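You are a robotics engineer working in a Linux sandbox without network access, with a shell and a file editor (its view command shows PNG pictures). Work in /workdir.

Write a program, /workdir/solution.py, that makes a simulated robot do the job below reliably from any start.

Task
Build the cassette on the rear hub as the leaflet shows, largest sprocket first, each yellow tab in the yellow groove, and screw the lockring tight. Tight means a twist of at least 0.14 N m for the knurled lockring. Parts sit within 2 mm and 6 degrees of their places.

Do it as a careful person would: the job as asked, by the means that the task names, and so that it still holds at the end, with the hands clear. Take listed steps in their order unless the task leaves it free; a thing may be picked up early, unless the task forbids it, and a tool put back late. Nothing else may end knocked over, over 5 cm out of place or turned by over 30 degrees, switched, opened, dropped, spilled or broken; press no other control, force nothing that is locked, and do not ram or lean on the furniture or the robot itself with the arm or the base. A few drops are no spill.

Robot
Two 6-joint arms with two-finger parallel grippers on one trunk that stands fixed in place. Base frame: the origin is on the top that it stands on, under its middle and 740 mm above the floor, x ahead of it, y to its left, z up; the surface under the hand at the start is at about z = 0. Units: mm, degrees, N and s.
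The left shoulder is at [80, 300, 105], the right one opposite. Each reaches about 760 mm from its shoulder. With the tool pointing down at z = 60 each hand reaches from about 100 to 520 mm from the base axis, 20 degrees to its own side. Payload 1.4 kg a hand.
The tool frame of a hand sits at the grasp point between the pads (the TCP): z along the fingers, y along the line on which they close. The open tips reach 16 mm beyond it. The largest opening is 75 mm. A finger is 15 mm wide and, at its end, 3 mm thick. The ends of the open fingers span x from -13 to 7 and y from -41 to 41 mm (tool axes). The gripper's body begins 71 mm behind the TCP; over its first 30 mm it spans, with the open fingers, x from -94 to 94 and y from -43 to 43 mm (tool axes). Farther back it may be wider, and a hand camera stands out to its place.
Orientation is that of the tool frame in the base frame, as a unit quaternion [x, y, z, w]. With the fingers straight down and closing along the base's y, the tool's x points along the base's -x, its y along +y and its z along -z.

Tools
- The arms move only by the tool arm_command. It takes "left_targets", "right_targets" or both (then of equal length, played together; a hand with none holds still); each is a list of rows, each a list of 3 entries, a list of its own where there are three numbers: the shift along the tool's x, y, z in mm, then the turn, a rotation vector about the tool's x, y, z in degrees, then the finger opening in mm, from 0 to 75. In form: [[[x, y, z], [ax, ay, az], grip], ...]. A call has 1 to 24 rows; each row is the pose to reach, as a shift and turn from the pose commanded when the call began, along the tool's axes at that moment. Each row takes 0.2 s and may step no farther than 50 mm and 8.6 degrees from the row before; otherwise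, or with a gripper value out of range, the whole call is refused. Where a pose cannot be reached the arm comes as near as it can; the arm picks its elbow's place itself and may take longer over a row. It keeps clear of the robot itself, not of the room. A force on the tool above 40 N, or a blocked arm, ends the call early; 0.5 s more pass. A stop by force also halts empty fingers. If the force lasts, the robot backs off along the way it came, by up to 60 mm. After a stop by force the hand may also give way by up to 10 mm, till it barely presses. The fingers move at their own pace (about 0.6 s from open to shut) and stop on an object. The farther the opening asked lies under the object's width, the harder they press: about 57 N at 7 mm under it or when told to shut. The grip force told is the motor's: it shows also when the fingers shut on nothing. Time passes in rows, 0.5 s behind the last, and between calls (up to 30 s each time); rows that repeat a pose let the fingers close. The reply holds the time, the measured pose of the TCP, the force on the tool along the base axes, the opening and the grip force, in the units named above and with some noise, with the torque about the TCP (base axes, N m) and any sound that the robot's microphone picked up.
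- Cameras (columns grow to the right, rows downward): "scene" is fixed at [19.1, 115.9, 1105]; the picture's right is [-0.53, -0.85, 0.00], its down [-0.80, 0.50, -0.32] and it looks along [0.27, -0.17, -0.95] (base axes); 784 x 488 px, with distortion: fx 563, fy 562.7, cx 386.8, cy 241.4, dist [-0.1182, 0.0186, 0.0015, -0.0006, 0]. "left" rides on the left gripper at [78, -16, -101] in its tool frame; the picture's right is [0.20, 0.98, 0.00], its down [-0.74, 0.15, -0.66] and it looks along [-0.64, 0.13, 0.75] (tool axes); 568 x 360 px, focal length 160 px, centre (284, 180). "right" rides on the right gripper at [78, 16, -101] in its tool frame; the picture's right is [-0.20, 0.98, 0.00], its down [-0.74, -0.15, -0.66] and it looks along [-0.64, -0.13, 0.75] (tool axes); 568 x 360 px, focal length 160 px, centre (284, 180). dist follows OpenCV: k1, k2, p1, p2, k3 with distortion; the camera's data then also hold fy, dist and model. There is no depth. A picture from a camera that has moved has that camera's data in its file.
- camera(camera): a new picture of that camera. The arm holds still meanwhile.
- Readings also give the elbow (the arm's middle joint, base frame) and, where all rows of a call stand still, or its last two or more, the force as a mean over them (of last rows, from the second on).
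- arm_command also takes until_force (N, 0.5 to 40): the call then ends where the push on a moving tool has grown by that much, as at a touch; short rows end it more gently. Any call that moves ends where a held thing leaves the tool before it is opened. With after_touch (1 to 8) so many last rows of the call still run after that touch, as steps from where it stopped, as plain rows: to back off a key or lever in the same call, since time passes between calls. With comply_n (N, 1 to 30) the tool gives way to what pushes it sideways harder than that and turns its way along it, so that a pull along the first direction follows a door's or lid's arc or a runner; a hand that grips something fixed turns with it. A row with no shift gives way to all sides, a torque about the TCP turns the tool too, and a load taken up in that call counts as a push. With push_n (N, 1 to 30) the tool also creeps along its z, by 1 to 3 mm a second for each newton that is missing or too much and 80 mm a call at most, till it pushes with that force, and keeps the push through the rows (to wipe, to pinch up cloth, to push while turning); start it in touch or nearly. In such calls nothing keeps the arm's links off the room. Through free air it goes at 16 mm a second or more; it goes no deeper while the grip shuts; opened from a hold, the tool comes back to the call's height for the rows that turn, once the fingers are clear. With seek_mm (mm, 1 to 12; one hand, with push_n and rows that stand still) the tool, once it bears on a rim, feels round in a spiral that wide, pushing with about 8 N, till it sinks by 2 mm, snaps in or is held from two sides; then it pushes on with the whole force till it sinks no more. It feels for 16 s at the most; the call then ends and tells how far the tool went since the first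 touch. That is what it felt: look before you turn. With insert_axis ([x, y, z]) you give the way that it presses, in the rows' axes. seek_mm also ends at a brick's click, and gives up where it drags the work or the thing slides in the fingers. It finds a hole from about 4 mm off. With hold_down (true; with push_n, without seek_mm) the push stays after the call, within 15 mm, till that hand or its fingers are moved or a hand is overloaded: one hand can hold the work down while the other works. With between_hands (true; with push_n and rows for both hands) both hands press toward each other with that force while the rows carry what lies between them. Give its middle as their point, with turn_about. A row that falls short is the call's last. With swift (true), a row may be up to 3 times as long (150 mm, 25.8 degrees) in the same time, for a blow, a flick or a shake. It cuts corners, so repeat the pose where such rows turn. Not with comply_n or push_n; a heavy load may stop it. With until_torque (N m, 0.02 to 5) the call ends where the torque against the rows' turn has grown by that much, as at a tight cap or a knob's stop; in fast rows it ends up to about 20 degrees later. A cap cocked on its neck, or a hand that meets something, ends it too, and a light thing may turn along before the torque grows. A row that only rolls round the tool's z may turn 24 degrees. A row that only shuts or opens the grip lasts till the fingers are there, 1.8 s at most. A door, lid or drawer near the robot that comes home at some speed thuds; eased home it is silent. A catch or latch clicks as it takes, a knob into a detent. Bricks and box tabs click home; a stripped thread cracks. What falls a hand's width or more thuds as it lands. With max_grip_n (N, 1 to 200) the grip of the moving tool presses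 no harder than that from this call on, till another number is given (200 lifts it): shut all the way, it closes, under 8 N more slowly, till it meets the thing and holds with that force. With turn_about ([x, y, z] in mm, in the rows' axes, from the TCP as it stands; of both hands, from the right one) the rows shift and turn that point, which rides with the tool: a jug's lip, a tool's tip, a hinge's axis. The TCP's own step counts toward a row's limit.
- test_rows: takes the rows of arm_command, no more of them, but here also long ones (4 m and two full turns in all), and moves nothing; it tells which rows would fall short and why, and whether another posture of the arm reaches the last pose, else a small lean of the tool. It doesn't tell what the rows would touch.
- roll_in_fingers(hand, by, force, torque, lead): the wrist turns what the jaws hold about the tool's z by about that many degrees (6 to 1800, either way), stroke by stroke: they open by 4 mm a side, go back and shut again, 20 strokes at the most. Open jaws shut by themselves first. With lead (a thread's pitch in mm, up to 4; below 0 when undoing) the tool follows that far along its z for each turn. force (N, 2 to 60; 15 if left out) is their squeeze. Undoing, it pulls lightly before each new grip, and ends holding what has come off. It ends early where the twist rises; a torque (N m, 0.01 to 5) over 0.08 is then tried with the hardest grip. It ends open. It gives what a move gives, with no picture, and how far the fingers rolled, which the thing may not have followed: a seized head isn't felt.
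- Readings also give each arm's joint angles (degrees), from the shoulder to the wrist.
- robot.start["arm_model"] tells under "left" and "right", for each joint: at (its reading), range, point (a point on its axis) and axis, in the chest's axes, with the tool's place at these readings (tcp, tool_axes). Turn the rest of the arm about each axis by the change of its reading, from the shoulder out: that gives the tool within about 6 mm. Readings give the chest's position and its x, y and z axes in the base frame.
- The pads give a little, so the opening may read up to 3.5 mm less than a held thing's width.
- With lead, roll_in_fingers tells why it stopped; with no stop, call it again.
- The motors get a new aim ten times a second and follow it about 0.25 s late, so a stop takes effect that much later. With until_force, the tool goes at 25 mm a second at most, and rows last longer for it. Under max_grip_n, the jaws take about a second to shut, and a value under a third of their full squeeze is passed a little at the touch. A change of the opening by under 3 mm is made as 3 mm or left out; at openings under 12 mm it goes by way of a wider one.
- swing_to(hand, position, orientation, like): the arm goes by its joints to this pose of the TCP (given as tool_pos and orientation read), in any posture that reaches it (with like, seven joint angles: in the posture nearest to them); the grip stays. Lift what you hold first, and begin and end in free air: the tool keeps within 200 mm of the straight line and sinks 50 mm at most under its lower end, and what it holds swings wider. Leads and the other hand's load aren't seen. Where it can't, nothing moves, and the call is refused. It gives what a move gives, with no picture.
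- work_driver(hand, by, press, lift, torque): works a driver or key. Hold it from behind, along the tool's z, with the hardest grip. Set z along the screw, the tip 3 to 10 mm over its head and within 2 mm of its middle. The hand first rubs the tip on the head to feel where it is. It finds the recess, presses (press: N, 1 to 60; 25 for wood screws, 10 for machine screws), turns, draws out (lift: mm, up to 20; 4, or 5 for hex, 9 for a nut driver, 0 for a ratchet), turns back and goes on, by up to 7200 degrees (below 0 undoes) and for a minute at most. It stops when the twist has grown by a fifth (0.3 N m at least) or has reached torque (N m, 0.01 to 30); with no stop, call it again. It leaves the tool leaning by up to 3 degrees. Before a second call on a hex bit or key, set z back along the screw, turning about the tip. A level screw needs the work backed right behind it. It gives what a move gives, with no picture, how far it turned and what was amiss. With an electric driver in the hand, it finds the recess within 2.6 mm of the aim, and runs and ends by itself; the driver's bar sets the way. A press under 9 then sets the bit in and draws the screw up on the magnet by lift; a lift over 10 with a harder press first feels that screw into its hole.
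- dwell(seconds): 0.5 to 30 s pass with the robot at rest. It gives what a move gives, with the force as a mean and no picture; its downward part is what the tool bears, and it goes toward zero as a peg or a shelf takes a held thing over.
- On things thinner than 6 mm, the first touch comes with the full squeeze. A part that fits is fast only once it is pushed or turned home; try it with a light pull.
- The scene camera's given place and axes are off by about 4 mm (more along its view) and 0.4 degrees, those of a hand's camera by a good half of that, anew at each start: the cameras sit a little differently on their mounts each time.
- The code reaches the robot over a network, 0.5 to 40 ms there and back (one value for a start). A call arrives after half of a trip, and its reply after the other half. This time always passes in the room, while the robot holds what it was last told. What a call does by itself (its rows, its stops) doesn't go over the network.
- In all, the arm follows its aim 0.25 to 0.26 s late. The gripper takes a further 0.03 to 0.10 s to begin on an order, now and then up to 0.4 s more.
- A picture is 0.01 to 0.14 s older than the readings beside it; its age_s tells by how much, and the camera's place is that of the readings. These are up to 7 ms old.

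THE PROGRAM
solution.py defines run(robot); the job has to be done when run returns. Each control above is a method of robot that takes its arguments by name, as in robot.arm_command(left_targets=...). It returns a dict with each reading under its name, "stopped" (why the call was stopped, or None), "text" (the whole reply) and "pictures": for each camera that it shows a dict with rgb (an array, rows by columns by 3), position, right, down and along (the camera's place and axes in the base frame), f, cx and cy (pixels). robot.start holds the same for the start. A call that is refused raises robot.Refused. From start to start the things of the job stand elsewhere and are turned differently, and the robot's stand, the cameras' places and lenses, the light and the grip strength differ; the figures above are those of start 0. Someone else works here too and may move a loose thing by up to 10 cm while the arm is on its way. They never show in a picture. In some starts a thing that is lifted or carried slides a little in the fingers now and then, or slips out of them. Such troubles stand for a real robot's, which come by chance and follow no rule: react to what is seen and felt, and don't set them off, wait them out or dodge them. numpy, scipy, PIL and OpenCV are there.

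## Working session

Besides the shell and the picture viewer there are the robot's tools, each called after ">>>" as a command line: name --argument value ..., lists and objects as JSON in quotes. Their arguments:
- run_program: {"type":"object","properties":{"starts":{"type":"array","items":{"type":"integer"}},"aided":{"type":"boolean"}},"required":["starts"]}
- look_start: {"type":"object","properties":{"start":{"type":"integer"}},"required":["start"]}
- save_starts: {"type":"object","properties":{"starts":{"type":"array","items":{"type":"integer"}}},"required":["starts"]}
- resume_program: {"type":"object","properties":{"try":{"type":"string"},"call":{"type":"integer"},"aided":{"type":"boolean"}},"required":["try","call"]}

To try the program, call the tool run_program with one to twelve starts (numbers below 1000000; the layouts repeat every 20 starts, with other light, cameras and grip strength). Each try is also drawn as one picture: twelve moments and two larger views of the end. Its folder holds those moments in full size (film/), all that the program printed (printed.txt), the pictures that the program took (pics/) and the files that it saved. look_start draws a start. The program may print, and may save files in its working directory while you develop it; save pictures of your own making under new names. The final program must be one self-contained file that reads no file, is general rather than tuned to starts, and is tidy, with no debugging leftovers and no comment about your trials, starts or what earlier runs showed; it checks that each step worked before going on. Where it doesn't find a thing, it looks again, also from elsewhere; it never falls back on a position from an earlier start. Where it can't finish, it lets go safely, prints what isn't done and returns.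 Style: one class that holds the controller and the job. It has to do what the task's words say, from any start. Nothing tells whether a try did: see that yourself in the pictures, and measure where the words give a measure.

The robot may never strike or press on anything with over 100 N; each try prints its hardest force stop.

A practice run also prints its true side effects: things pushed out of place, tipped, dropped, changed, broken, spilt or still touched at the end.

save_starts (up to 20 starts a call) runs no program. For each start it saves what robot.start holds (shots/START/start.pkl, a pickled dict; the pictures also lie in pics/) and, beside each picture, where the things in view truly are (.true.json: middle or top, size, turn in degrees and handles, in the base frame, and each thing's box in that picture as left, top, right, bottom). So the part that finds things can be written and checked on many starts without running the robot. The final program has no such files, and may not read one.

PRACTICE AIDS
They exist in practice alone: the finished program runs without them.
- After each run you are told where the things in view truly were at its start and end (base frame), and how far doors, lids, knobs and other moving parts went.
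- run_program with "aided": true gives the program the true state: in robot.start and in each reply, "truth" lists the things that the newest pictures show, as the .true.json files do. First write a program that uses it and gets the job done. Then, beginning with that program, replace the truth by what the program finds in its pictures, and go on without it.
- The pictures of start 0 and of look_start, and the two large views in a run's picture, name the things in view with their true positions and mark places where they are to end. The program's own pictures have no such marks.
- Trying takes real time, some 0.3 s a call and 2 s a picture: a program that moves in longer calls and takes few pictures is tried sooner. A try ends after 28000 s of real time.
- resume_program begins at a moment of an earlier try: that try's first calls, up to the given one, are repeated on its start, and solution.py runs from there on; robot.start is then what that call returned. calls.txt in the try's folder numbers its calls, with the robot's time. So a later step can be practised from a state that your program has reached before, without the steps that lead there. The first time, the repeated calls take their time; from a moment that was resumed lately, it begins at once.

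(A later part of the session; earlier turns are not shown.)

View /workdir/tmp/a.png

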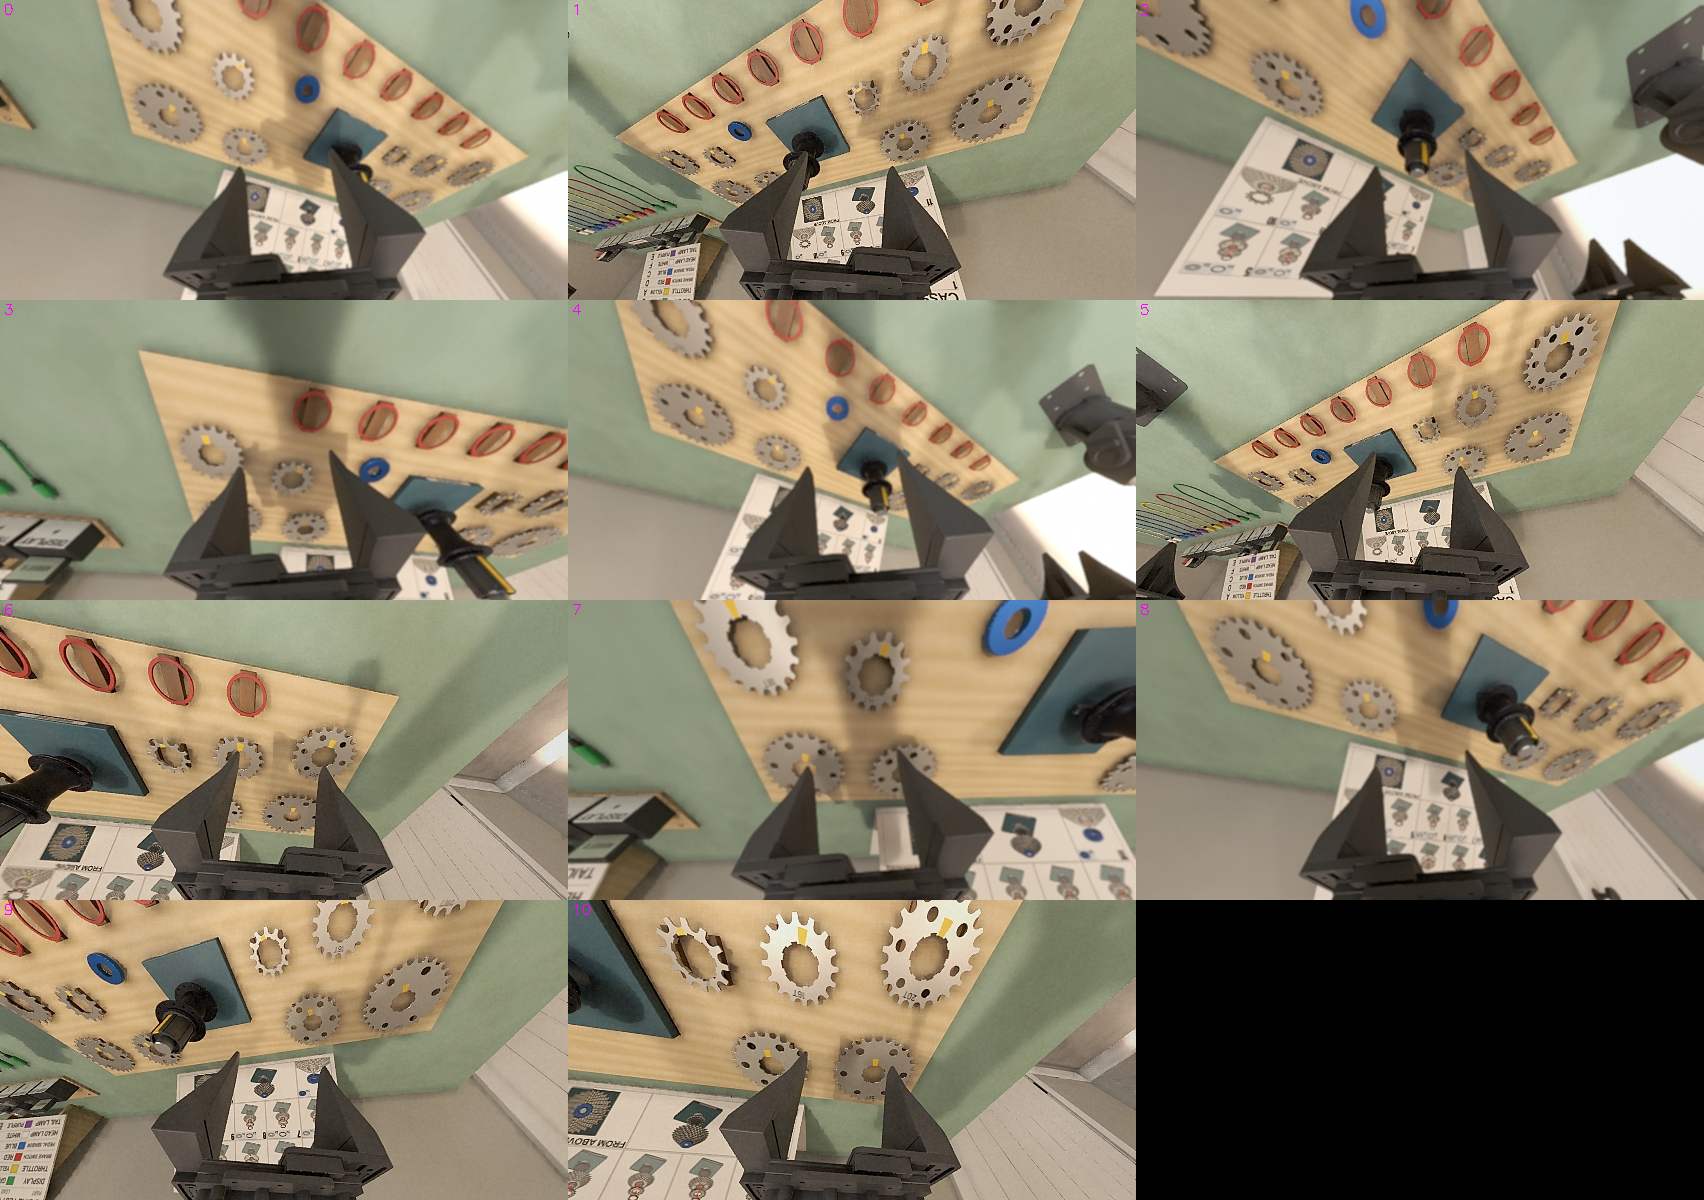

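```bash
cd /workdir; wc -l src/*.py; cat mk.sh; cat src/vis.py
```

```text
  178 src/arm.py
   20 src/dbg.py
   78 src/dev.py
   13 src/hook.py
  528 src/job.py
  298 src/vis.py
   27 src/x1.py
   23 src/x10.py
   18 src/x11.py
   16 src/x2.py
   18 src/x3.py
   29 src/x4.py
   18 src/x5.py
   22 src/x6.py
   25 src/x7.py
   20 src/x8.py
   23 src/x9.py
   63 src/xlib.py
    8 src/y1.py
    5 src/y2.py
   19 src/y3.py
   17 src/y4.py
   19 src/y5.py
   16 src/y6.py
 1501 total
cd /workdir; cat src/vis.py src/job.py src/dbg.py src/dev.py > tmp/lib3.py; cat tmp/lib3.py src/$1.py > solution.py; python -c "import ast;ast.parse(open('solution.py').read())"
from itertools import product

import cv2
import numpy as np
from numpy.linalg import inv, norm
from scipy.spatial.transform import Rotation


class Bag:
    def __init__(self, **fields):
        vars(self).update(fields)


# Poses are 4 x 4 matrices, in mm and degrees.


def rvec(M):
    return np.degrees(Rotation.from_matrix(M[:3, :3]).as_rotvec())


def pose(x=0, y=0, z=0, ax=0, ay=0, az=0):
    M = np.eye(4)
    M[:3, :3], M[:3, 3] = cv2.Rodrigues(np.radians(np.array([ax, ay, az], float)))[0], (x, y, z)
    return M


def six(M):
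    return np.r_[M[:3, 3], rvec(M)]


def apply(M, P):
    return np.asarray(P) @ M[:3, :3].T + M[:3, 3]


def gap(goal, M):
    """From M to the goal: shift and turn along the base's axes."""
    return np.r_[goal[:3, 3] - M[:3, 3], rvec(goal @ inv(M))]


def nudged(M, step):
    return pose(*M[:3, 3] + step[:3], *step[3:]) @ pose(0, 0, 0, *rvec(M))


def bearing(v):
    return np.degrees(np.arctan2(v[1], v[0]))


def yaw_of(M):
    return bearing([M[0, 0] + M[1, 1], M[1, 0] - M[0, 1]])


def tilt_of(M):
    return np.degrees(np.arccos(np.clip(M[2, 2], -1, 1)))


def wrap(a, period=360):
    return (a + period / 2) % period - period / 2


def spread(*sigmas):
    return np.diag(np.square(np.array(sigmas, float)))


# Edge models. A row holds a point, its outward normal, its tangent, the height of the wall under it,
# weights on log RGB that give more inside the edge than outside, and a weight on mere brightness steps.
# A part's origin is the middle of its top face, with x towards its yellow tab.

METAL, YELLOW, RED, BLUE = (-1, 0, 1, .5), (.5, .5, -1, 0), (1, -1, 0, 0), (-1, 0, 1, 0)
DARK, LIGHT = (-.33, -.33, -.33, 0), (.33, .33, .33, 0)


def arc(r, angles, colour=DARK, x=0, z=0, out=1, wall=0):
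    a = np.radians(angles)
    N = np.c_[np.cos(a), np.sin(a), 0 * a]
    return np.c_[N * r + [x, 0, z], out * N, np.cross([0, 0, 1], N), np.tile([wall, *colour], (len(a), 1))]


def circle(r, n, colour=DARK, **more):
    return arc(r, np.arange(n) * 360 / n, colour, **more)


def line(a, b, n, normal, colour, wall=0):
    a, b = np.array(a, float), np.array(b, float)
    P = a + (b - a) * ((np.arange(n) + .5) / n)[:, None]
    return np.c_[P, np.tile([*normal, *(b - a) / norm(b - a), wall, *colour], (n, 1))]


def moved(M, model):
    R = M[:3, :3].T
    return np.c_[apply(M, model[:, :3]), model[:, 3:6] @ R, model[:, 6:9] @ R, model[:, 9:]]


def sprocket(teeth, thick):
    pitch = 6.4 / np.sin(np.pi / teeth)
    notch = arc(4, [115, 148, 180, 212, 245], METAL, x=pitch, out=-1, wall=thick)
    rows = [moved(pose(az=90 + k * 360 / teeth), notch) for k in range(teeth)]
    rows += [moved(pose(az=90 + 180 / teeth), circle(pitch + 2.3, teeth, METAL, wall=1.8)),
             circle(17, 36, METAL, out=-1, wall=thick)[2:-1]]
    if teeth >= 20:
        hole = circle(5.2, 10, METAL, x=pitch - 13.3, out=-1, wall=thick)
        rows += [moved(pose(az=a), hole) for a in range(30, 360, 60)]
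    rows += [moved(pose(az=9 * s), line((17, 0, 0), (min(26, pitch - 5), 0, 0), 5, (0, s, 0), YELLOW)) for s in (-1, 1)]
    return Bag(name=f'{teeth}-tooth sprocket', kind='sprocket', radius=pitch + 2, thick=thick, rest=16 + thick,
               edges=np.vstack(rows), colour=METAL, probes=[(pitch - 5.5, pitch + 4.5), (19.5, 12)])


def spacer():
    edges = np.vstack([circle(20.25, 60, RED, wall=2.5), circle(17.7, 60, RED, out=-1, wall=2.5)])
    return Bag(name='spacer', kind='spacer', radius=20.25, thick=2.5, rest=18.5, edges=edges, colour=RED,
               probes=[(19, 24), (19, 14)])


def lockring():
    edges = np.vstack([circle(19.2, 72, BLUE, wall=6.5), circle(8.6, 24, BLUE, out=-1, wall=6.5)])
    return Bag(name='lockring', kind='lockring', radius=19.2, thick=6.5, rest=20.7, edges=edges, colour=(-.4, 0, .4, 0),
               probes=[(15, 25), (15, 25), (14, 3)])


def hub():
    """The origin is the top of the splines, with x towards the yellow groove."""
    side = line((59.75, -56, -121.3), (59.75, 56, -121.3), 24, (1, 0, 0), BLUE, wall=8.7)
    rows = [moved(pose(az=a), side) for a in (90, 180, 270)] + [side[[0, 1, 2, -3, -2, -1]]]
    rows += [line((15.8, 3.9 * s, -35), (15.8, 3.9 * s, -1), 12, (0, s, 0), YELLOW) for s in (-1, 1)]
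    rows += [line((r, -2.8, z), (r, 2.8, z), 8, (0, 0, s), YELLOW) for r, z, s in ((15, .3, 1), (15.8, -36.6, -1))]
    return Bag(name='hub', kind='hub', radius=85, thick=121.3, rest=140.8, edges=np.vstack(rows), colour=(-.4, .1, .3, 0),
               probes=[(54, 88), (45, 88)])


def finger_corners(width, side):
    corners = [(6.2, 0, 15), (-5.6, 0, 14.3), (-36.4, 0, -28.4), (7.4, 2.2, 14.5), (8.9, 6.3, -14.5), (9.8, 21.6, -53.9)]
    return (np.array(corners) + [0, width / 2, 0]) * [1, side, 1]


def finger_edges(width):
    rows = []
    for s in (-1, 1):
        near, far, back, outer, knee, root = finger_corners(width, s)
        rows += [line(near, far, 4, (0, -s, 0), DARK), line(far, back, 16, (0, -s, 0), DARK), line(near, outer, 2, (1, 0, 1), DARK),
                 line(outer, knee, 10, (0, s, 0), DARK), line(knee, root, 14, (0, s, 0), DARK)]
    return np.vstack(rows)


# Pictures.


def make_view(picture):
    image = picture['rgb'].astype(np.float32)
    axes = np.array([picture['right'], picture['down'], picture['along']], float).T
    return Bag(image=image, log=np.log(cv2.GaussianBlur(image, (0, 0), .6) + 12), free=np.ones(image.shape[:2], np.float32),
               f=picture['f'], c=np.array([picture['cx'], picture['cy']]) - .5, pose=pose(*picture['position'], *rvec(axes)))


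def project(view, P):
    return P[..., :2] / np.maximum(P[..., 2:], 1) * view.f + view.c


def sample(image, uv, how=cv2.INTER_LINEAR):
    uv = uv.clip(-9999, 9999).astype(np.float32)
    return cv2.remap(image, uv[..., 0], uv[..., 1], how)


def patch(view, points, margin):
    """The part of the picture that these points (camera frame) span, widened or narrowed by a margin."""
    mask = np.zeros(view.free.shape, np.uint8)
    hull = cv2.convexHull(project(view, points).clip(-3000, 3000).round().astype(np.int32))
    cv2.fillConvexPoly(mask, hull, 1)
    return cv2.polylines(mask, [hull], True, int(margin > 0), 2 * abs(margin)) > 0


def outline(view, M, model):
    """The model's visible edge points, their pixels and their normals in the picture."""
    P = model[:, :3].copy()
    P[:, 2] -= model[:, 9] * (((inv(M)[:3, 3] - P) * model[:, 3:6]).sum(1) > 0)
    uv = project(view, apply(M, P))
    t = project(view, apply(M, P + .1 * model[:, 6:9])) - uv
    n = np.c_[t[:, 1], -t[:, 0]] / (norm(t, axis=1)[:, None] + 1e-12)
    n *= np.sign(((project(view, apply(M, P + .1 * model[:, 3:6])) - uv) * n).sum(1))[:, None]
    return P, uv, n


def contrast_of(step, model):
    """How much a step in log RGB across each edge looks like that edge."""
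    return np.maximum((step * model[..., 10:13]).sum(-1), model[..., 13] * abs(step.mean(-1)) - (model[..., 13] == 0) - .03)


def score(view, Ms, model, reach=1.3):
    """For each pose: the share of the unhidden edges that show their contrast."""
    P, _, n = outline(view, Ms[0], model)
    uv = project(view, P @ Ms[:, :3, :3].transpose(0, 2, 1) + Ms[:, None, :3, 3])
    inner, outer = uv - reach * n, uv + reach * n
    contrast = contrast_of(sample(view.log, inner) - sample(view.log, outer), model)
    free = sample(view.free, inner) * sample(view.free, outer) > .99
    return ((4 * contrast).clip(-1, 1) * free).sum(1) / np.maximum(free.sum(1), .35 * len(model))


def refine(view, M, model, guess, cov):
    """Pull the pose M (camera frame) onto the picture's edges; cov tells how far from the guess it may lie."""
    prior, swell = np.diag([0.] * 6 + [6]), 0
    prior[:6, :6] = inv(cov)
    for r in (3, 2, 1.5, 1.2, 1.2):
        P, uv, n = outline(view, M, model)
        s = np.arange(-r - 1, r + 1.01, .25)
        along = uv[:, None] + (s + swell)[None, :, None] * n[:, None]
        tone, colour = sample(view.log, along), sample(view.image, along, cv2.INTER_CUBIC)
        contrast = contrast_of(tone[:, :-8] - tone[:, 8:], model[:, None])
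        slope, s = norm(colour[:, 2:-6] - colour[:, 6:-2], axis=2), s[4:-4]
        merit = contrast.clip(0, .3) * (np.sqrt(slope) if r < 2.5 else 1) * np.exp(-.5 * (s / (1.5 * r)) ** 2)
        k = merit.argmax(1)
        away = abs(s - s[k][:, None])
        peak = np.maximum(merit - .6 * merit.max(1)[:, None], 0) * (away < 1.3) + 1e-9 * (away == 0)
        found = uv + (peak @ s / peak.sum(1) + swell)[:, None] * n
        trust = (contrast[np.arange(len(k)), k] / .2).clip(0, 1) ** 2 * (k > 0) * (k < len(s) - 1)
        trust *= sample(view.free, along).min(1) > .99
        for _ in range(3):
            C = apply(M, P)
            depth, nf = np.maximum(C[:, 2:], 1), n * view.f
            miss = ((project(view, C) - found) * n).sum(1) + swell
            grad = np.c_[nf, -(nf * C[:, :2] / depth).sum(1)] / depth @ M[:3, :3]
            J = np.c_[grad, np.radians(np.cross(P, grad)), np.ones(len(P))]
            w = 2 * trust / (1 + (3 * miss / r) ** 2)
            H = J.T @ (J * w[:, None]) + prior
            x = -np.linalg.solve(H, J.T @ (w * miss) + prior @ np.r_[six(inv(guess) @ M), swell])
            M, swell = M @ pose(*x[:6]), swell + x[6]
    step = six(inv(guess) @ M)
    return Bag(M=M, cov=inv(H)[:6, :6], step=step, surprise=step @ prior[:6, :6] @ step, swell=swell,
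               score=score(view, M[None], model)[0], rms=np.sqrt(w @ miss ** 2 / max(w.sum(), 1e-6)))


def search(view, guess, model, cov):
    """The best fit of the model near the guess (camera frame)."""
    pixels = np.sqrt(np.trace(cov[:3, :3]) + np.trace(cov[3:, 3:]) / 4) * view.f / norm(guess[:3, 3])
    if pixels < 1.2:
        return refine(view, guess, model, guess, cov)
    random, x, tries = np.random.default_rng(0), np.zeros((1, 6)), int(np.clip(40 * pixels ** 2, 200, 5000))
    for scale, n, reach in ((1.3, tries, 2.2), (.3, tries // 3, 1.6)):
        x = np.vstack([x, x[random.integers(len(x), size=n)] + scale * random.normal(size=(n, 6)) @ np.linalg.cholesky(cov).T])
        steps = np.tile(np.eye(4), (len(x), 1, 1))
        steps[:, :3, :3], steps[:, :3, 3] = Rotation.from_rotvec(x[:, 3:], degrees=True).as_matrix(), x[:, :3]
        x = x[np.argsort(-score(view, guess @ steps, model[::1 + len(model) // 130], reach))[:8]]
    return max((refine(view, guess @ pose(*step), model, guess, cov) for step in x[:3]), key=lambda fit: fit.score)


def tab_angle(view, M):
    """At which angle the sprocket at M (camera frame) shows its yellow tab, or None."""
    uv = project(view, apply(M, [circle(r, 180)[:, :3] for r in (18.3, 19.3)]))
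    yellow = sample(view.log, uv).mean(0) @ YELLOW[:3]
    free = sample(view.free, uv).min(0) > .99
    yellow = np.where(free, yellow - np.median(yellow[free]), np.nan) if free.any() else free * np.nan
    bump = np.nan_to_num(sum(np.roll(yellow, k) * (1 if abs(k) < 5 else -.6) for k in range(-10, 11)) / 9)
    return wrap(2 * bump.argmax()) if bump.max() > .2 else None


def candidates(view, thing, count, far):
    """Level poses, nearer than x = far, where the picture shows a round patch of the thing's size and colour."""
    cell, height = 1.5, min(thing.rest, 20)
    X, Y = np.meshgrid(np.arange(40, 640, cell), view.pose[1, 3] + np.arange(-400, 400, cell), indexing='ij')
    P = apply(inv(view.pose), np.dstack([X, Y, X * 0 + height]))
    uv = project(view, P)
    tint = sample(view.log, uv) @ np.float32(thing.colour[:3])
    free = (sample(view.free, uv) > .99) & (P[..., 2] > 20) & (norm(P, axis=2) < (600 if thing.kind == 'hub' else 330))
    total, known = np.zeros_like(tint), np.zeros_like(tint)
    for radii, way in product(thing.probes, circle(1, 20)[:, :2]):
        inner, outer = (tuple(-(r * way / cell).round().astype(int)) for r in radii)
        both = np.roll(free, inner, (0, 1)) & np.roll(free, outer, (0, 1))
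        total += (4 * (np.roll(tint, inner, (0, 1)) - np.roll(tint, outer, (0, 1)))).clip(-1, 1) * both
        known += both
    merit, poses = cv2.GaussianBlur(total / np.maximum(known, 15 * len(thing.probes)), (0, 0), .7) * (X < far), []
    while len(poses) < count and merit.max() > .3:
        k = np.unravel_index(merit.argmax(), merit.shape)
        merit[np.hypot(X - X[k], Y - Y[k]) < 25] = 0
        poses.append(pose(X[k], Y[k], thing.rest))
    return poses


def identify(view, thing, M, loose):
    """Fit the thing at a candidate's place; the score is low unless its outline and its yellow mark agree too."""
    guess = inv(view.pose) @ M
    ray = np.r_[inv(guess)[:3, 3], 0, 0, 0]
    if thing.kind == 'hub':
        plate = thing.edges[thing.edges[:, 10] < 0]
        guess = max((guess @ pose(x, y, az=a) for x, y, a in product(*[range(-12, 13, 6)] * 2, range(0, 90, 4))),
                    key=lambda T: score(view, T[None], plate, 3)[0])
        guess = search(view, guess @ pose(z=-121), moved(pose(z=121), plate), spread(4, 4, 6, 3, 3, 3)).M @ pose(z=121)
        fits = [search(view, guess @ pose(az=a), thing.edges, spread(3, 3, 3, 1, 1, 1)) for a in range(0, 360, 90)]
        for fit in fits:
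            fit.score = min(fit.score, score(view, fit.M[None], thing.edges[len(plate):])[0] + .1)
        return max(fits, key=lambda fit: fit.score)
    if thing.kind == 'sprocket':
        guess = guess @ pose(az=tab_angle(view, guess) or 0)
        ray = np.r_[inv(guess)[:3, 3], 0, 0, 0]
    fit = search(view, guess, thing.edges, spread(2, 2, loose, loose, loose, 2.5) + 1e-4 * np.outer(ray, ray))
    fit.score = min(fit.score, score(view, fit.M[None], thing.edges[:len(thing.edges) // 2], 1)[0])
    if thing.kind == 'sprocket':
        angle = tab_angle(view, fit.M)
        fit.score *= angle is not None and abs(angle) < 6
    else:
        fit.score -= .12
    return fit
```

```bash
cd /workdir; sed -n 1,420p src/job.py
```

```text
# The arms.

JOINTS = [0, 1, 3, 4, 5, 6]
FRICTION = (.3, .75, .55, .42, .38, .42)  # degrees by which a moving joint trails its aim
PLAY = np.array([.17, 0, 0, 0, 0, 0])  # degrees by which a link can lie off its motor, either way
MARGIN = np.array([5, 5, 17, 6, 8, 8])  # degrees that a plan keeps from the joints' limits
STIFFNESS = np.array([1.3, 1.3, 1.3, .45, .3, .18])  # N m per degree that a joint lies off its aim
SCATTER = np.array([.16, .12, .4, .16, .14, .14])  # degrees by which a moved joint misses
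TIP = pose(6.8, 0, 15)  # the fingers' lowest corner when the hand leans back
BODY = np.array([(x, y, z) for x in (-94, -45, 0, 45, 94) for y in (-50, 0, 50) for z in (-71, -120)])
BOARD, CRUISE = 9, 185  # heights of the board, and of the fingertips on their way
SHOULDER, CAP = -35.7, 7.3  # heights over the top of the splines: where the first sprocket lies, and the axle's bright cap


def forward(arm, q, part=np.eye(4)):
    """The pose of the tool (or of a part in it) at the joint angles q, and its change per degree of each joint."""
    M, axes, points = np.eye(4), [], []
    for axis, point, angle in zip(arm.axes, arm.points, q - arm.rest):
        axes.append(M[:3, :3] @ axis)
        points.append(apply(M, point))
        turn = pose(0, 0, 0, *axis * angle)
        turn[:3, 3] = point - turn[:3, :3] @ point
        M = M @ turn
    M = M @ arm.flange @ part
    return M, np.vstack([np.radians(np.cross(axes, M[:3, 3] - np.array(points))).T, np.array(axes).T])


def solve(arm, goal, q, margin=2, offset=0):
    """Joint angles for a pose of the tool, and by how much they miss it. Out of reach, the hand leans further."""
    weight, low, high = np.array([1, 1, 1, .7, .7, .7]), arm.limits[:, 0] + margin, arm.limits[:, 1] - margin
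    for _ in range(30):
        M, J = forward(arm, q + offset, TIP)
        miss, J = gap(goal @ TIP, M) * weight, J * weight[:, None]
        step = np.linalg.solve(J.T @ J + .001 * np.eye(6), J.T @ miss)
        J = J * ~((q <= low) & (step < 0) | (q >= high) & (step > 0))
        step = np.linalg.solve(J.T @ J + .001 * np.eye(6), J.T @ miss)
        before, q = q, np.clip(q + step / max(1, abs(step).max() / 20), low, high)
        if abs(q - before).max() < .01:
            break
    return q, norm(miss)


def between(A, B, t):
    M = A @ pose(0, 0, 0, *rvec(inv(A) @ B) * t)
    M[:3, 3] = A[:3, 3] + (B[:3, 3] - A[:3, 3]) * t
    return M


def chain(keys, step, turn):
    """Poses along the straight lines from key to key."""
    poses = []
    for A, B in zip(keys, keys[1:]):
        way = gap(B, A)
        n = int(max(norm(way[:3]) / step, norm(way[3:]) / turn)) + 1
        poses += [between(A, B, k / n) for k in range(1, n + 1)]
    return poses


def hand(lean, x=0, y=0, z=0):
    """The tool's pose with the fingertips at this place, the camera towards +x and the hand leaning that way."""
    return pose(x, y, z, ay=lean) @ pose(ax=180) @ inv(TIP)


def raised(M, height):
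    return pose(z=max(0, height - (M @ TIP)[2, 3])) @ M


class Trouble(Exception):
    """A step did not work and cannot be mended."""


class Cassette:
    def __init__(self, robot):
        self.robot, self.hub, self.parts, self.stack = robot, hub(), [], []
        for teeth in range(28, 14, -2):
            self.parts += [sprocket(teeth, 1.8), spacer()]
        self.parts += [sprocket(14, 1.8), sprocket(12, 4.3), lockring()]
        self.things = [self.hub] + self.parts
        self.arms = [self.make_arm(side, robot.start) for side in ('left', 'right')]
        for k, item in enumerate(self.arms + self.things):
            item.slot, item.M = slice(6 * k, 6 * k + 6), None
        self.doubt = np.zeros((6 * k + 6, 6 * k + 6))
        for arm in self.arms:
            joints = inv(forward(arm, arm.q)[1])
            self.doubt[arm.slot, arm.slot] = joints @ spread(5, 5, 5, 3, 3, 3) @ joints.T

    # Moving.

    def make_arm(self, side, start):
        model, chest = start['arm_model'][side], pose(*start['chest position'])
        axes = np.array(model['axis'])[JOINTS]
        arm = Bag(side=side, axes=axes / norm(axes, axis=1)[:, None], points=apply(chest, model['point'])[JOINTS],
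                  rest=np.array(model['at'])[JOINTS], limits=np.array(model['range'])[JOINTS],
                  flange=chest @ pose(*model['tcp'], *rvec(np.array(model['tool_axes']).T)), offset=np.zeros(6), grip=75,
                  held=None, lag=np.c_[np.zeros(6), FRICTION], lag_doubt=np.tile(spread(.3, .15), (6, 1, 1)))
        arm.limits[2, 0] = 30  # a straighter elbow follows its aim badly
        arm.q = arm.rest
        self.read(arm, start)
        arm.aim = arm.motors
        view = make_view(start['pictures'][side])
        tool = inv(view.pose) @ self.tool(arm)
        arm.mount = inv(search(view, tool, finger_edges(arm.width), spread(4, 4, 4, .3, .3, .3)).M)
        return arm

    def read(self, arm, reply):
        side = arm.side
        told = pose(*reply[side + '_tool_pos'], *Rotation.from_quat(reply[side + '_orientation']).as_rotvec(degrees=True))
        arm.motors = solve(arm, told, np.array(reply[side + '_joint angles'])[JOINTS], -30)[0]
        arm.q = np.clip(arm.q, arm.motors - PLAY, arm.motors + PLAY)
        arm.width, arm.torque = reply[side + '_width'], np.array(reply[side + '_wrist_torque'])

    def tool(self, arm):
        """Where the tool is believed to be."""
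        return forward(arm, arm.q + arm.offset)[0]

    def command(self, arm, aims, **options):
        origin, before = inv(forward(arm, arm.aim)[0]), arm.q
        rows = [six(origin @ forward(arm, aim)[0]).tolist() for aim in aims]
        reply = self.robot.arm_command(**{arm.side + '_targets': [[row[:3], row[3:], arm.grip] for row in rows]}, **options)
        for aim in aims:
            arm.q = np.clip(arm.q, aim - arm.lag @ [1, 1] - PLAY, aim - arm.lag @ [1, -1] + PLAY)
        self.read(arm, reply)
        cut = reply['stopped'] or 'out of reach' in reply['text']
        arm.aim = arm.motors if cut else aims[-1]
        travel = abs(arm.q - before)
        self.loosen(arm, *.01 + .04 * travel + np.minimum(travel, [.15, 0, 0, 0, .15, .15]))
        arm.lag_doubt += spread(.025 + .008 * travel.max(), .01 + .004 * travel.max())
        if cut:
            arm.lag[:, 0], arm.lag_doubt[:, 0, 0] = 0, .5
        if arm.held and arm.width < arm.held_width - 4:
            arm.held.last, arm.held = self.tool(arm) @ arm.hold, None
            raise Trouble('it slipped out of the fingers')
        return not cut

    def play(self, arm, path, free=True, **options):
        """Follow a list of joint angles; False if stopped. A moving joint is led by what its friction holds it back,
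        and a still one is aimed at the middle of its friction, where it stays put."""
        aims, mark, way = [arm.aim], arm.q, np.zeros(6)
        for q in path:
            moving = abs(q - mark) > .02
            way, mark = np.where(moving, np.sign(q - mark), way), np.where(moving, q, mark)
            if not free:
                way = np.clip((q - arm.q) / .15, -1, 1)
            aim = q + arm.lag[:, 0] + (arm.lag[:, 1] + PLAY) * way + (arm.motors - arm.q) * (1 - abs(way))
            aim = np.clip(aim, arm.limits[:, 0] + .3, arm.limits[:, 1] - .3)
            step = gap(forward(arm, aim)[0], forward(arm, aims[-1])[0])
            aims += list(np.linspace(aims[-1], aim, int(max(norm(step[:3]) / 42, norm(step[3:]) / 7.5)) + 2)[1:])
        for k in range(1, len(aims), 24):
            if not self.command(arm, aims[k:k + 24], **options):
                return False
        for j in np.flatnonzero(way * free):
            h = np.array([1, way[j]])
            gain = arm.lag_doubt[j] @ h / (h @ arm.lag_doubt[j] @ h + SCATTER[j] ** 2)
            arm.lag[j] += gain * np.clip(q[j] + PLAY[j] * way[j] - arm.motors[j], -.7, .7)
            arm.lag_doubt[j] -= np.outer(gain, h @ arm.lag_doubt[j])
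        return True

    def follow(self, arm, goals, **options):
        path = [arm.q]
        for goal in goals:
            path.append(solve(arm, goal, path[-1], offset=arm.offset)[0])
        return self.play(arm, path[1:], **options)

    def go(self, arm, *goals, step=30, **options):
        """Move the tool along straight lines, easing off at the end."""
        poses = chain([self.tool(arm), *goals], step, 6)
        if step > 6:
            poses[-1:] = [between(([self.tool(arm)] + poses)[-2], poses[-1], t) for t in (.65, .9, 1)]
        return self.follow(arm, poses, **options)

    def travel(self, arm, goal):
        """Move the tool over the hub's height to the goal."""
        here = self.tool(arm)
        direct = all(self.clearance(M) > 40 for M in chain([here, goal], 20, 10)) and not arm.held
        low = max((here @ TIP)[2, 3], (goal @ TIP)[2, 3], 60)
        return self.go(arm, *(raised(M, low if direct else CRUISE) for M in (here, goal)), goal)

    def settle(self, arm, goal, part, within):
        """Bring a part (pose in the tool) within these bounds of the goal, by those joints that are worth their scatter."""
        axes, resting = np.kron(np.eye(2), goal[:3, :3].T) / np.array(within)[:, None], False
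        for tries in range(20):
            M, J = forward(arm, arm.q + arm.offset, part)
            miss, J = axes @ gap(goal, M), axes @ J
            best, step = .8 * miss @ miss, None
            for use in product((0, 1), repeat=6):
                K = J * use
                x = np.linalg.solve(K.T @ K + .05 * np.eye(6), K.T @ miss)
                cost = norm(miss - K @ x) ** 2 + norm(.4 * SCATTER * K) ** 2
                if cost < best:
                    best, step = cost, x
            if abs(miss).max() < 1 + tries / 25 or step is None or abs(step).max() > 5:
                if resting:
                    break
                resting = self.play(arm, [arm.q])
            else:
                resting = not self.play(arm, [arm.q + step * share for share in (.2, .6, 1)])

    def jaws(self, arm, opening, force=200):
        arm.grip, arm.held = float(np.clip(opening, 0, 75)), None
        self.command(arm, [arm.aim] * (6 if opening < arm.width else 4), max_grip_n=force)

    def post(self, arm, x, y, z, lean=0):
        return pose(x, y, az=bearing(arm.points[0, :2] - (x, y))) @ hand(lean, z=z)

    def park(self, arm):
        goal = self.post(arm, arm.points[0, 0] + 170, arm.points[0, 1] * 1.35, CRUISE)
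        if norm(gap(goal, self.tool(arm))[:3]) > 40:
            self.travel(arm, goal)

    def clearance(self, tool):
        """How far the hand keeps from the hub and its sprockets."""
        points = apply(tool, np.vstack([BODY, finger_corners(60, 1), finger_corners(60, -1)]))
        if self.hub.M is None:
            return points[:, 2].min() - 130
        x, y, z = apply(inv(self.hub.M), points).T
        return np.maximum(np.hypot(x, y) - 60, z - 9).min()

    # Seeing. One Kalman filter holds the joints' unknown offsets and the poses of all things.

    def loosen(self, item, *sigmas):
        self.doubt[item.slot, item.slot] += spread(*sigmas)

    def put(self, thing, M, *sigmas, like=None):
        """Believe that the thing is at M, either on its own or fixed to another thing."""
        thing.M = M
        self.doubt[thing.slot] = self.doubt[like.slot] if like else 0
        self.doubt[:, thing.slot] = self.doubt[:, like.slot] if like else 0
        self.loosen(thing, *sigmas)

    def in_sight(self, view, thing):
        """The thing's edges that neither the hub nor what is on it hides."""
        rows, eye = thing.edges, view.pose[:3, 3]
        if thing is self.hub:
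            front = bearing(apply(inv(thing.M), eye))
            flanges = [arc(29.5, front + np.r_[45:131:12, -45:-131:-12], z=z, wall=2.2) for z in (-41.4, -94.1)]
            rows = np.vstack([rows, *flanges, arc(8.5, front + np.arange(-84, 85, 6), LIGHT, z=CAP)])
        if self.hub.M is None:
            return rows
        points, eye = apply(inv(self.hub.M) @ thing.M, rows[:, :3]), apply(inv(self.hub.M), eye)
        seen = np.ones(len(rows), bool)
        discs = [(17, z - 3) for z in range(-120, 4, 4)] + [(29.5, -44), (29.5, -97)]
        for r, z in discs + [(part.radius, part.seat) for part in self.stack if part is not thing]:
            t = ((z - points[:, 2]) / (eye[2] - points[:, 2]))[:, None]
            inside = norm(points[:, :2] * (1 - t) + t * eye[:2], axis=1) < r + 1
            seen &= ~inside | (points[:, 2] > z - .5) | (r == 17) & (rows[:, 12] == YELLOW[2]) & (thing is self.hub)
        return rows[seen]

    def worth(self, view, thing):
        """About how much the picture can tell of the thing."""
        P = apply(inv(view.pose) @ thing.M, self.in_sight(view, thing)[:, :3])
        if len(P) < 20 or (view.pose[2, 3] - thing.M[2, 3]) < .3 * norm(P, axis=1).min():
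            return 0
        free = (sample(view.free, project(view, P)[None])[0] > .99) & (P[:, 2] > 20)
        return (free * (100 / norm(P, axis=1)) ** 2).sum() * (free.sum() > .3 * len(thing.edges))

    def locate(self, arm, view, thing, start=None, least=.5):
        """Fit the thing in the picture and correct all beliefs by it; None if it is not where it should be."""
        guess, edges = inv(view.pose) @ thing.M, self.in_sight(view, thing)
        H = np.zeros((6, len(self.doubt)))
        H[:, arm.slot], H[:, thing.slot] = -forward(arm, arm.q + arm.offset, inv(self.tool(arm)) @ thing.M)[1], np.eye(6)
        H = np.kron(np.eye(2), thing.M[:3, :3].T) @ H
        ray = np.r_[inv(guess)[:3, 3], 0, 0, 0]
        S = H @ self.doubt @ H.T + .003 ** 2 * np.outer(ray, ray) + spread(*[.001 * norm(ray)] * 3, .2, .2, .2)
        fit = search(view, guess, edges, S) if start is None else refine(view, start, edges, guess, S)
        self.note('fit', thing, fit)
        if fit.score < least or fit.surprise > 40:
            return None
        gain = self.doubt @ H.T @ inv(S)
        self.doubt -= gain @ (S - fit.cov) @ gain.T
        for _ in range(1 + (norm(fit.step) > 3)):
            change = gain @ six(inv(thing.M) @ view.pose @ fit.M)
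            for item in self.arms:
                item.offset = item.offset + change[item.slot]
            for item in self.things:
                item.M = None if item.M is None else nudged(item.M, change[item.slot])
            view.pose = self.tool(arm) @ arm.mount
        return fit

    def look(self, arm, target=None):
        """Take a picture and fit what the hand holds, the target and the best landmarks."""
        view = make_view(self.robot.camera(camera=arm.side)['pictures'][arm.side])
        view.pose, view.found, camera = self.tool(arm) @ arm.mount, [], inv(arm.mount)
        for points in finger_corners(arm.width, 1), finger_corners(arm.width, -1), list(product((-35, 25), (-65, 65), (-55, -110))):
            view.free[patch(view, apply(camera, points), 2)] = 0
        self.note('picture', arm, view)
        if arm.held:
            self.see_held(arm, view)
        worth = {thing: self.worth(view, thing) * (.4 if thing.kind == 'spacer' else 1) for thing in self.things if thing.M is not None}
        marks = sorted((thing for thing in worth if worth[thing] > 6), key=worth.get, reverse=True)[:6]
        for thing in marks + [target] * (target not in marks + [None]):
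            if self.locate(arm, view, thing):
                view.found.append(thing)
        self.note('looked', arm, view)
        return view

    def see_held(self, arm, view):
        """Find the held part between the fingers, also if it has slid."""
        guess, edges = inv(arm.mount) @ arm.taken, arm.held.edges
        fit = search(view, guess, edges, spread(.25, .4, .25, 1, 2, 1.5))
        slid = search(view, guess, edges, spread(3, 2, 3, 3, 6, 6))
        self.note('held', arm.held, fit, slid)
        if slid.score > fit.score + .12:
            fit, arm.taken = slid, arm.mount @ slid.M
        arm.hold, view.hold_score = arm.mount @ fit.M, fit.score
        rim, bore = (apply(fit.M, circle(r, 24, z=-arm.held.thick / 2)[:, :3]) for r in (arm.held.radius + 1, 16))
        view.free[patch(view, rim, 2) & (~patch(view, bore, -1) | (arm.held.kind == 'lockring'))] = 0

    def spot(self, arm, view, things):
        """Search the whole picture for those of these things whose place is not known."""
        found, lost = [], [thing for thing in things if thing.M is None and thing is not arm.held]
        for thing in {thing.name: thing for thing in lost}.values():
            far = 550 if thing is self.hub else self.hub.M[0, 3] + 150 - thing.radius
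            for M in candidates(view, thing, 7 if thing.kind == 'spacer' else 3, far):
                found.append((thing.name, identify(view, thing, M, 1 if view.found else 3)))
                self.note('candidate', thing, M, found[-1][1], 0)
        for name, fit in sorted(found, key=lambda entry: -entry[1].score):
            thing, M = next((thing for thing in lost if thing.name == name and thing.M is None), None), view.pose @ fit.M
            if thing and fit.score > .52 and all(other.M is None or norm(other.M[:2, 3] - M[:2, 3]) > .8 * max(other.radius, thing.radius)
                                                 for other in self.things):
                self.put(thing, pose(*M[:2, 3], thing.rest, az=yaw_of(M)), 50, 50, .15, .1, .1, 20)
                if self.locate(arm, view, thing, fit.M):
                    view.found.append(thing)
                else:
                    thing.M = None

    def survey(self, wanted, places, height):
        """Look from one place after another until all these things are found."""
        for x, y in places:
            if all(thing.M is not None for thing in wanted):
                break
            arm, other = self.arms[::1 if y > 0 else -1]
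            goal = self.post(arm, x, y, height)
            self.park(other)
            self.jaws(arm, 75)
            self.travel(arm, goal if self.clearance(goal) > 25 else raised(goal, CRUISE))
            self.spot(arm, self.look(arm), wanted)
        return all(thing.M is not None for thing in wanted)

    def find_all(self):
        if not self.survey([self.hub], product((300, 230, 370), (-130, 130, -10, -280, 280)), CRUISE):
            raise Trouble('the hub was not found')
        x, y = self.hub.M[:2, 3]
        self.survey(self.parts, [(x + dx, y + dy) for dx in (-100, 10) for dy in (-260, -130, 130, 260)], 80)

    # Handling.

    def plan(self, part):
        """The arm and grip that reach both the part and the hub with the least lean. A part that is too wide for
        the jaws is taken between its bore and its rim, with the fingertips hardly showing below it."""
        plans, wide = [], part.radius > 36
        depth = part.thick + (1.8 if wide else 2.5 if part.thick < 4 else .5 if part.kind == 'sprocket' else -.5)
        depth = min(depth, part.M[2, 3] - BOARD - .5)
        tilt = 0 if part.kind == 'lockring' else 20 if wide else 14 if part.thick < 4 else 8
        for arm, turn, side in product(self.arms, range(-60, 61, 12), (1, -1) if wide else (0,)):
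            to_part, to_hub = (bearing(arm.points[0] - thing.M[:3, 3]) for thing in (part, self.hub))
            to_hub = wrap(to_hub - yaw_of(self.hub.M))
            if part.kind == 'sprocket':
                yaw = at_hub = turn + 90 * side
            else:
                yaw, at_hub = turn - yaw_of(part.M) + (yaw_of(self.hub.M) if part.kind == 'spacer' else to_part), to_hub
                if part.kind == 'spacer' and abs(turn) > 48:
                    continue
            askew = abs(wrap(yaw + yaw_of(part.M) - to_part)) + abs(at_hub - to_hub)
            for lean in (14, 10, *range(16, 39, 2)):
                h, slope = depth - part.thick / 2, np.tan(np.radians(lean))
                grip = hand(lean, (min(h / slope, 11.5) - h * slope) / 2, side * (part.radius + 16) / 2, -depth)
                plans.append(Bag(
                    arm=arm, part=part, wide=wide, tilt=tilt, below=depth - part.thick, lean=lean, turn=at_hub - 90 * side,
                    frame=pose(az=yaw - 90 * side), grip=pose(az=yaw) @ grip, width=part.radius - 16 if wide else 2 * part.radius,
                    cost=abs(lean - 14) + .05 * askew + .02 * norm(arm.points[0] - part.M[:3, 3]) + (turn / 15) ** 2 * (part.kind == 'sprocket')))
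        for plan in sorted(plans, key=lambda plan: plan.cost):
            goals = [self.top(plan) @ pose(z=z, ay=t) @ inv(plan.frame) @ plan.grip for z, t in ((0, 5 * wide), (12, tilt))] + [part.M @ plan.grip]
            if self.has_room(part, plan) and all(solve(plan.arm, goal, plan.arm.rest, MARGIN)[1] < .5 for goal in goals) and self.allowed(plan):
                return plan

    def allowed(self, plan):
        """Whether the robot lets the hand come this near to its own body."""
        arm, goal = plan.arm, plan.part.M @ plan.grip
        inwards = (arm.points[0] - goal[:3, 3]) * [1, 1, 0]
        goals = raised(self.tool(arm), CRUISE), raised(goal, CRUISE), pose(*8 * inwards / norm(inwards) - [0, 0, 5]) @ goal
        origin = inv(forward(arm, arm.aim)[0])
        rows = [six(origin @ forward(arm, solve(arm, goal, arm.rest, offset=arm.offset)[0])[0]).tolist() for goal in goals]
        text = self.robot.test_rows(**{arm.side + '_targets': [[row[:3], row[3:], 60] for row in rows]})['text']
        self.note('test', plan.part, text[:200]) if 'fall short' in text else 0
        return 'row 3' not in text

    def has_room(self, part, plan):
        tool = part.M @ plan.grip
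        tips = apply(tool, [(x, y * (plan.width / 2 + 10), 15) for x in (-8, 8) for y in (-1, 1)])
        others = [other for other in self.parts if other is not part and other.M is not None and other not in self.stack]
        if self.clearance(tool) < 5 or norm((tool @ plan.arm.mount)[:2, 3] - plan.arm.points[0, :2]) < 105:
            return False
        return all(norm(tips[:, :2] - other.M[:2, 3], axis=1).min() > other.radius + 2 for other in others)

    def pick(self, part, plan):
        arm = plan.arm
        self.park(self.arms[arm is self.arms[0]])
        arm.grip = min(75, plan.width + 13)
        self.travel(arm, pose(z=50) @ part.M @ plan.grip)
        for height in (10, 0, None):
            if part not in self.look(arm, part).found:
                part.last, part.M = part.M, None
                raise Trouble('it was not where it had been seen')
            if height is not None:
                self.go(arm, pose(z=height) @ part.M @ plan.grip, step=20 if height else 4)
        self.settle(arm, part.M, inv(plan.grip), (1.6, 1.6, .6, 1, 1, 2.5))
        self.jaws(arm, plan.width - 10)
        self.loosen(part, 1.5, 1.5, .25, .7, .7, 2)
        view = self.look(arm, part)
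        tips = apply(inv(part.M) @ self.tool(arm), [finger_corners(plan.width, s)[0] for s in (-1, 1)])
        self.note('gripped', part, plan, tips[:, 2] + part.thick)
        if part not in view.found or abs(arm.width - plan.width + 1) > 3.5 or abs(tips[:, 2] + part.thick + plan.below).max() > 1.3:
            self.jaws(arm, plan.width + 13)
            self.go(arm, pose(z=30) @ self.tool(arm), step=8)
            raise Trouble('the grip was not good')
        plan.below = -part.thick - tips[norm(tips[:, :2], axis=1).argmin(), 2]
        arm.held, arm.taken, part.M = part, inv(self.tool(arm)) @ part.M, None
        arm.hold, arm.held_width = arm.taken, arm.width
```

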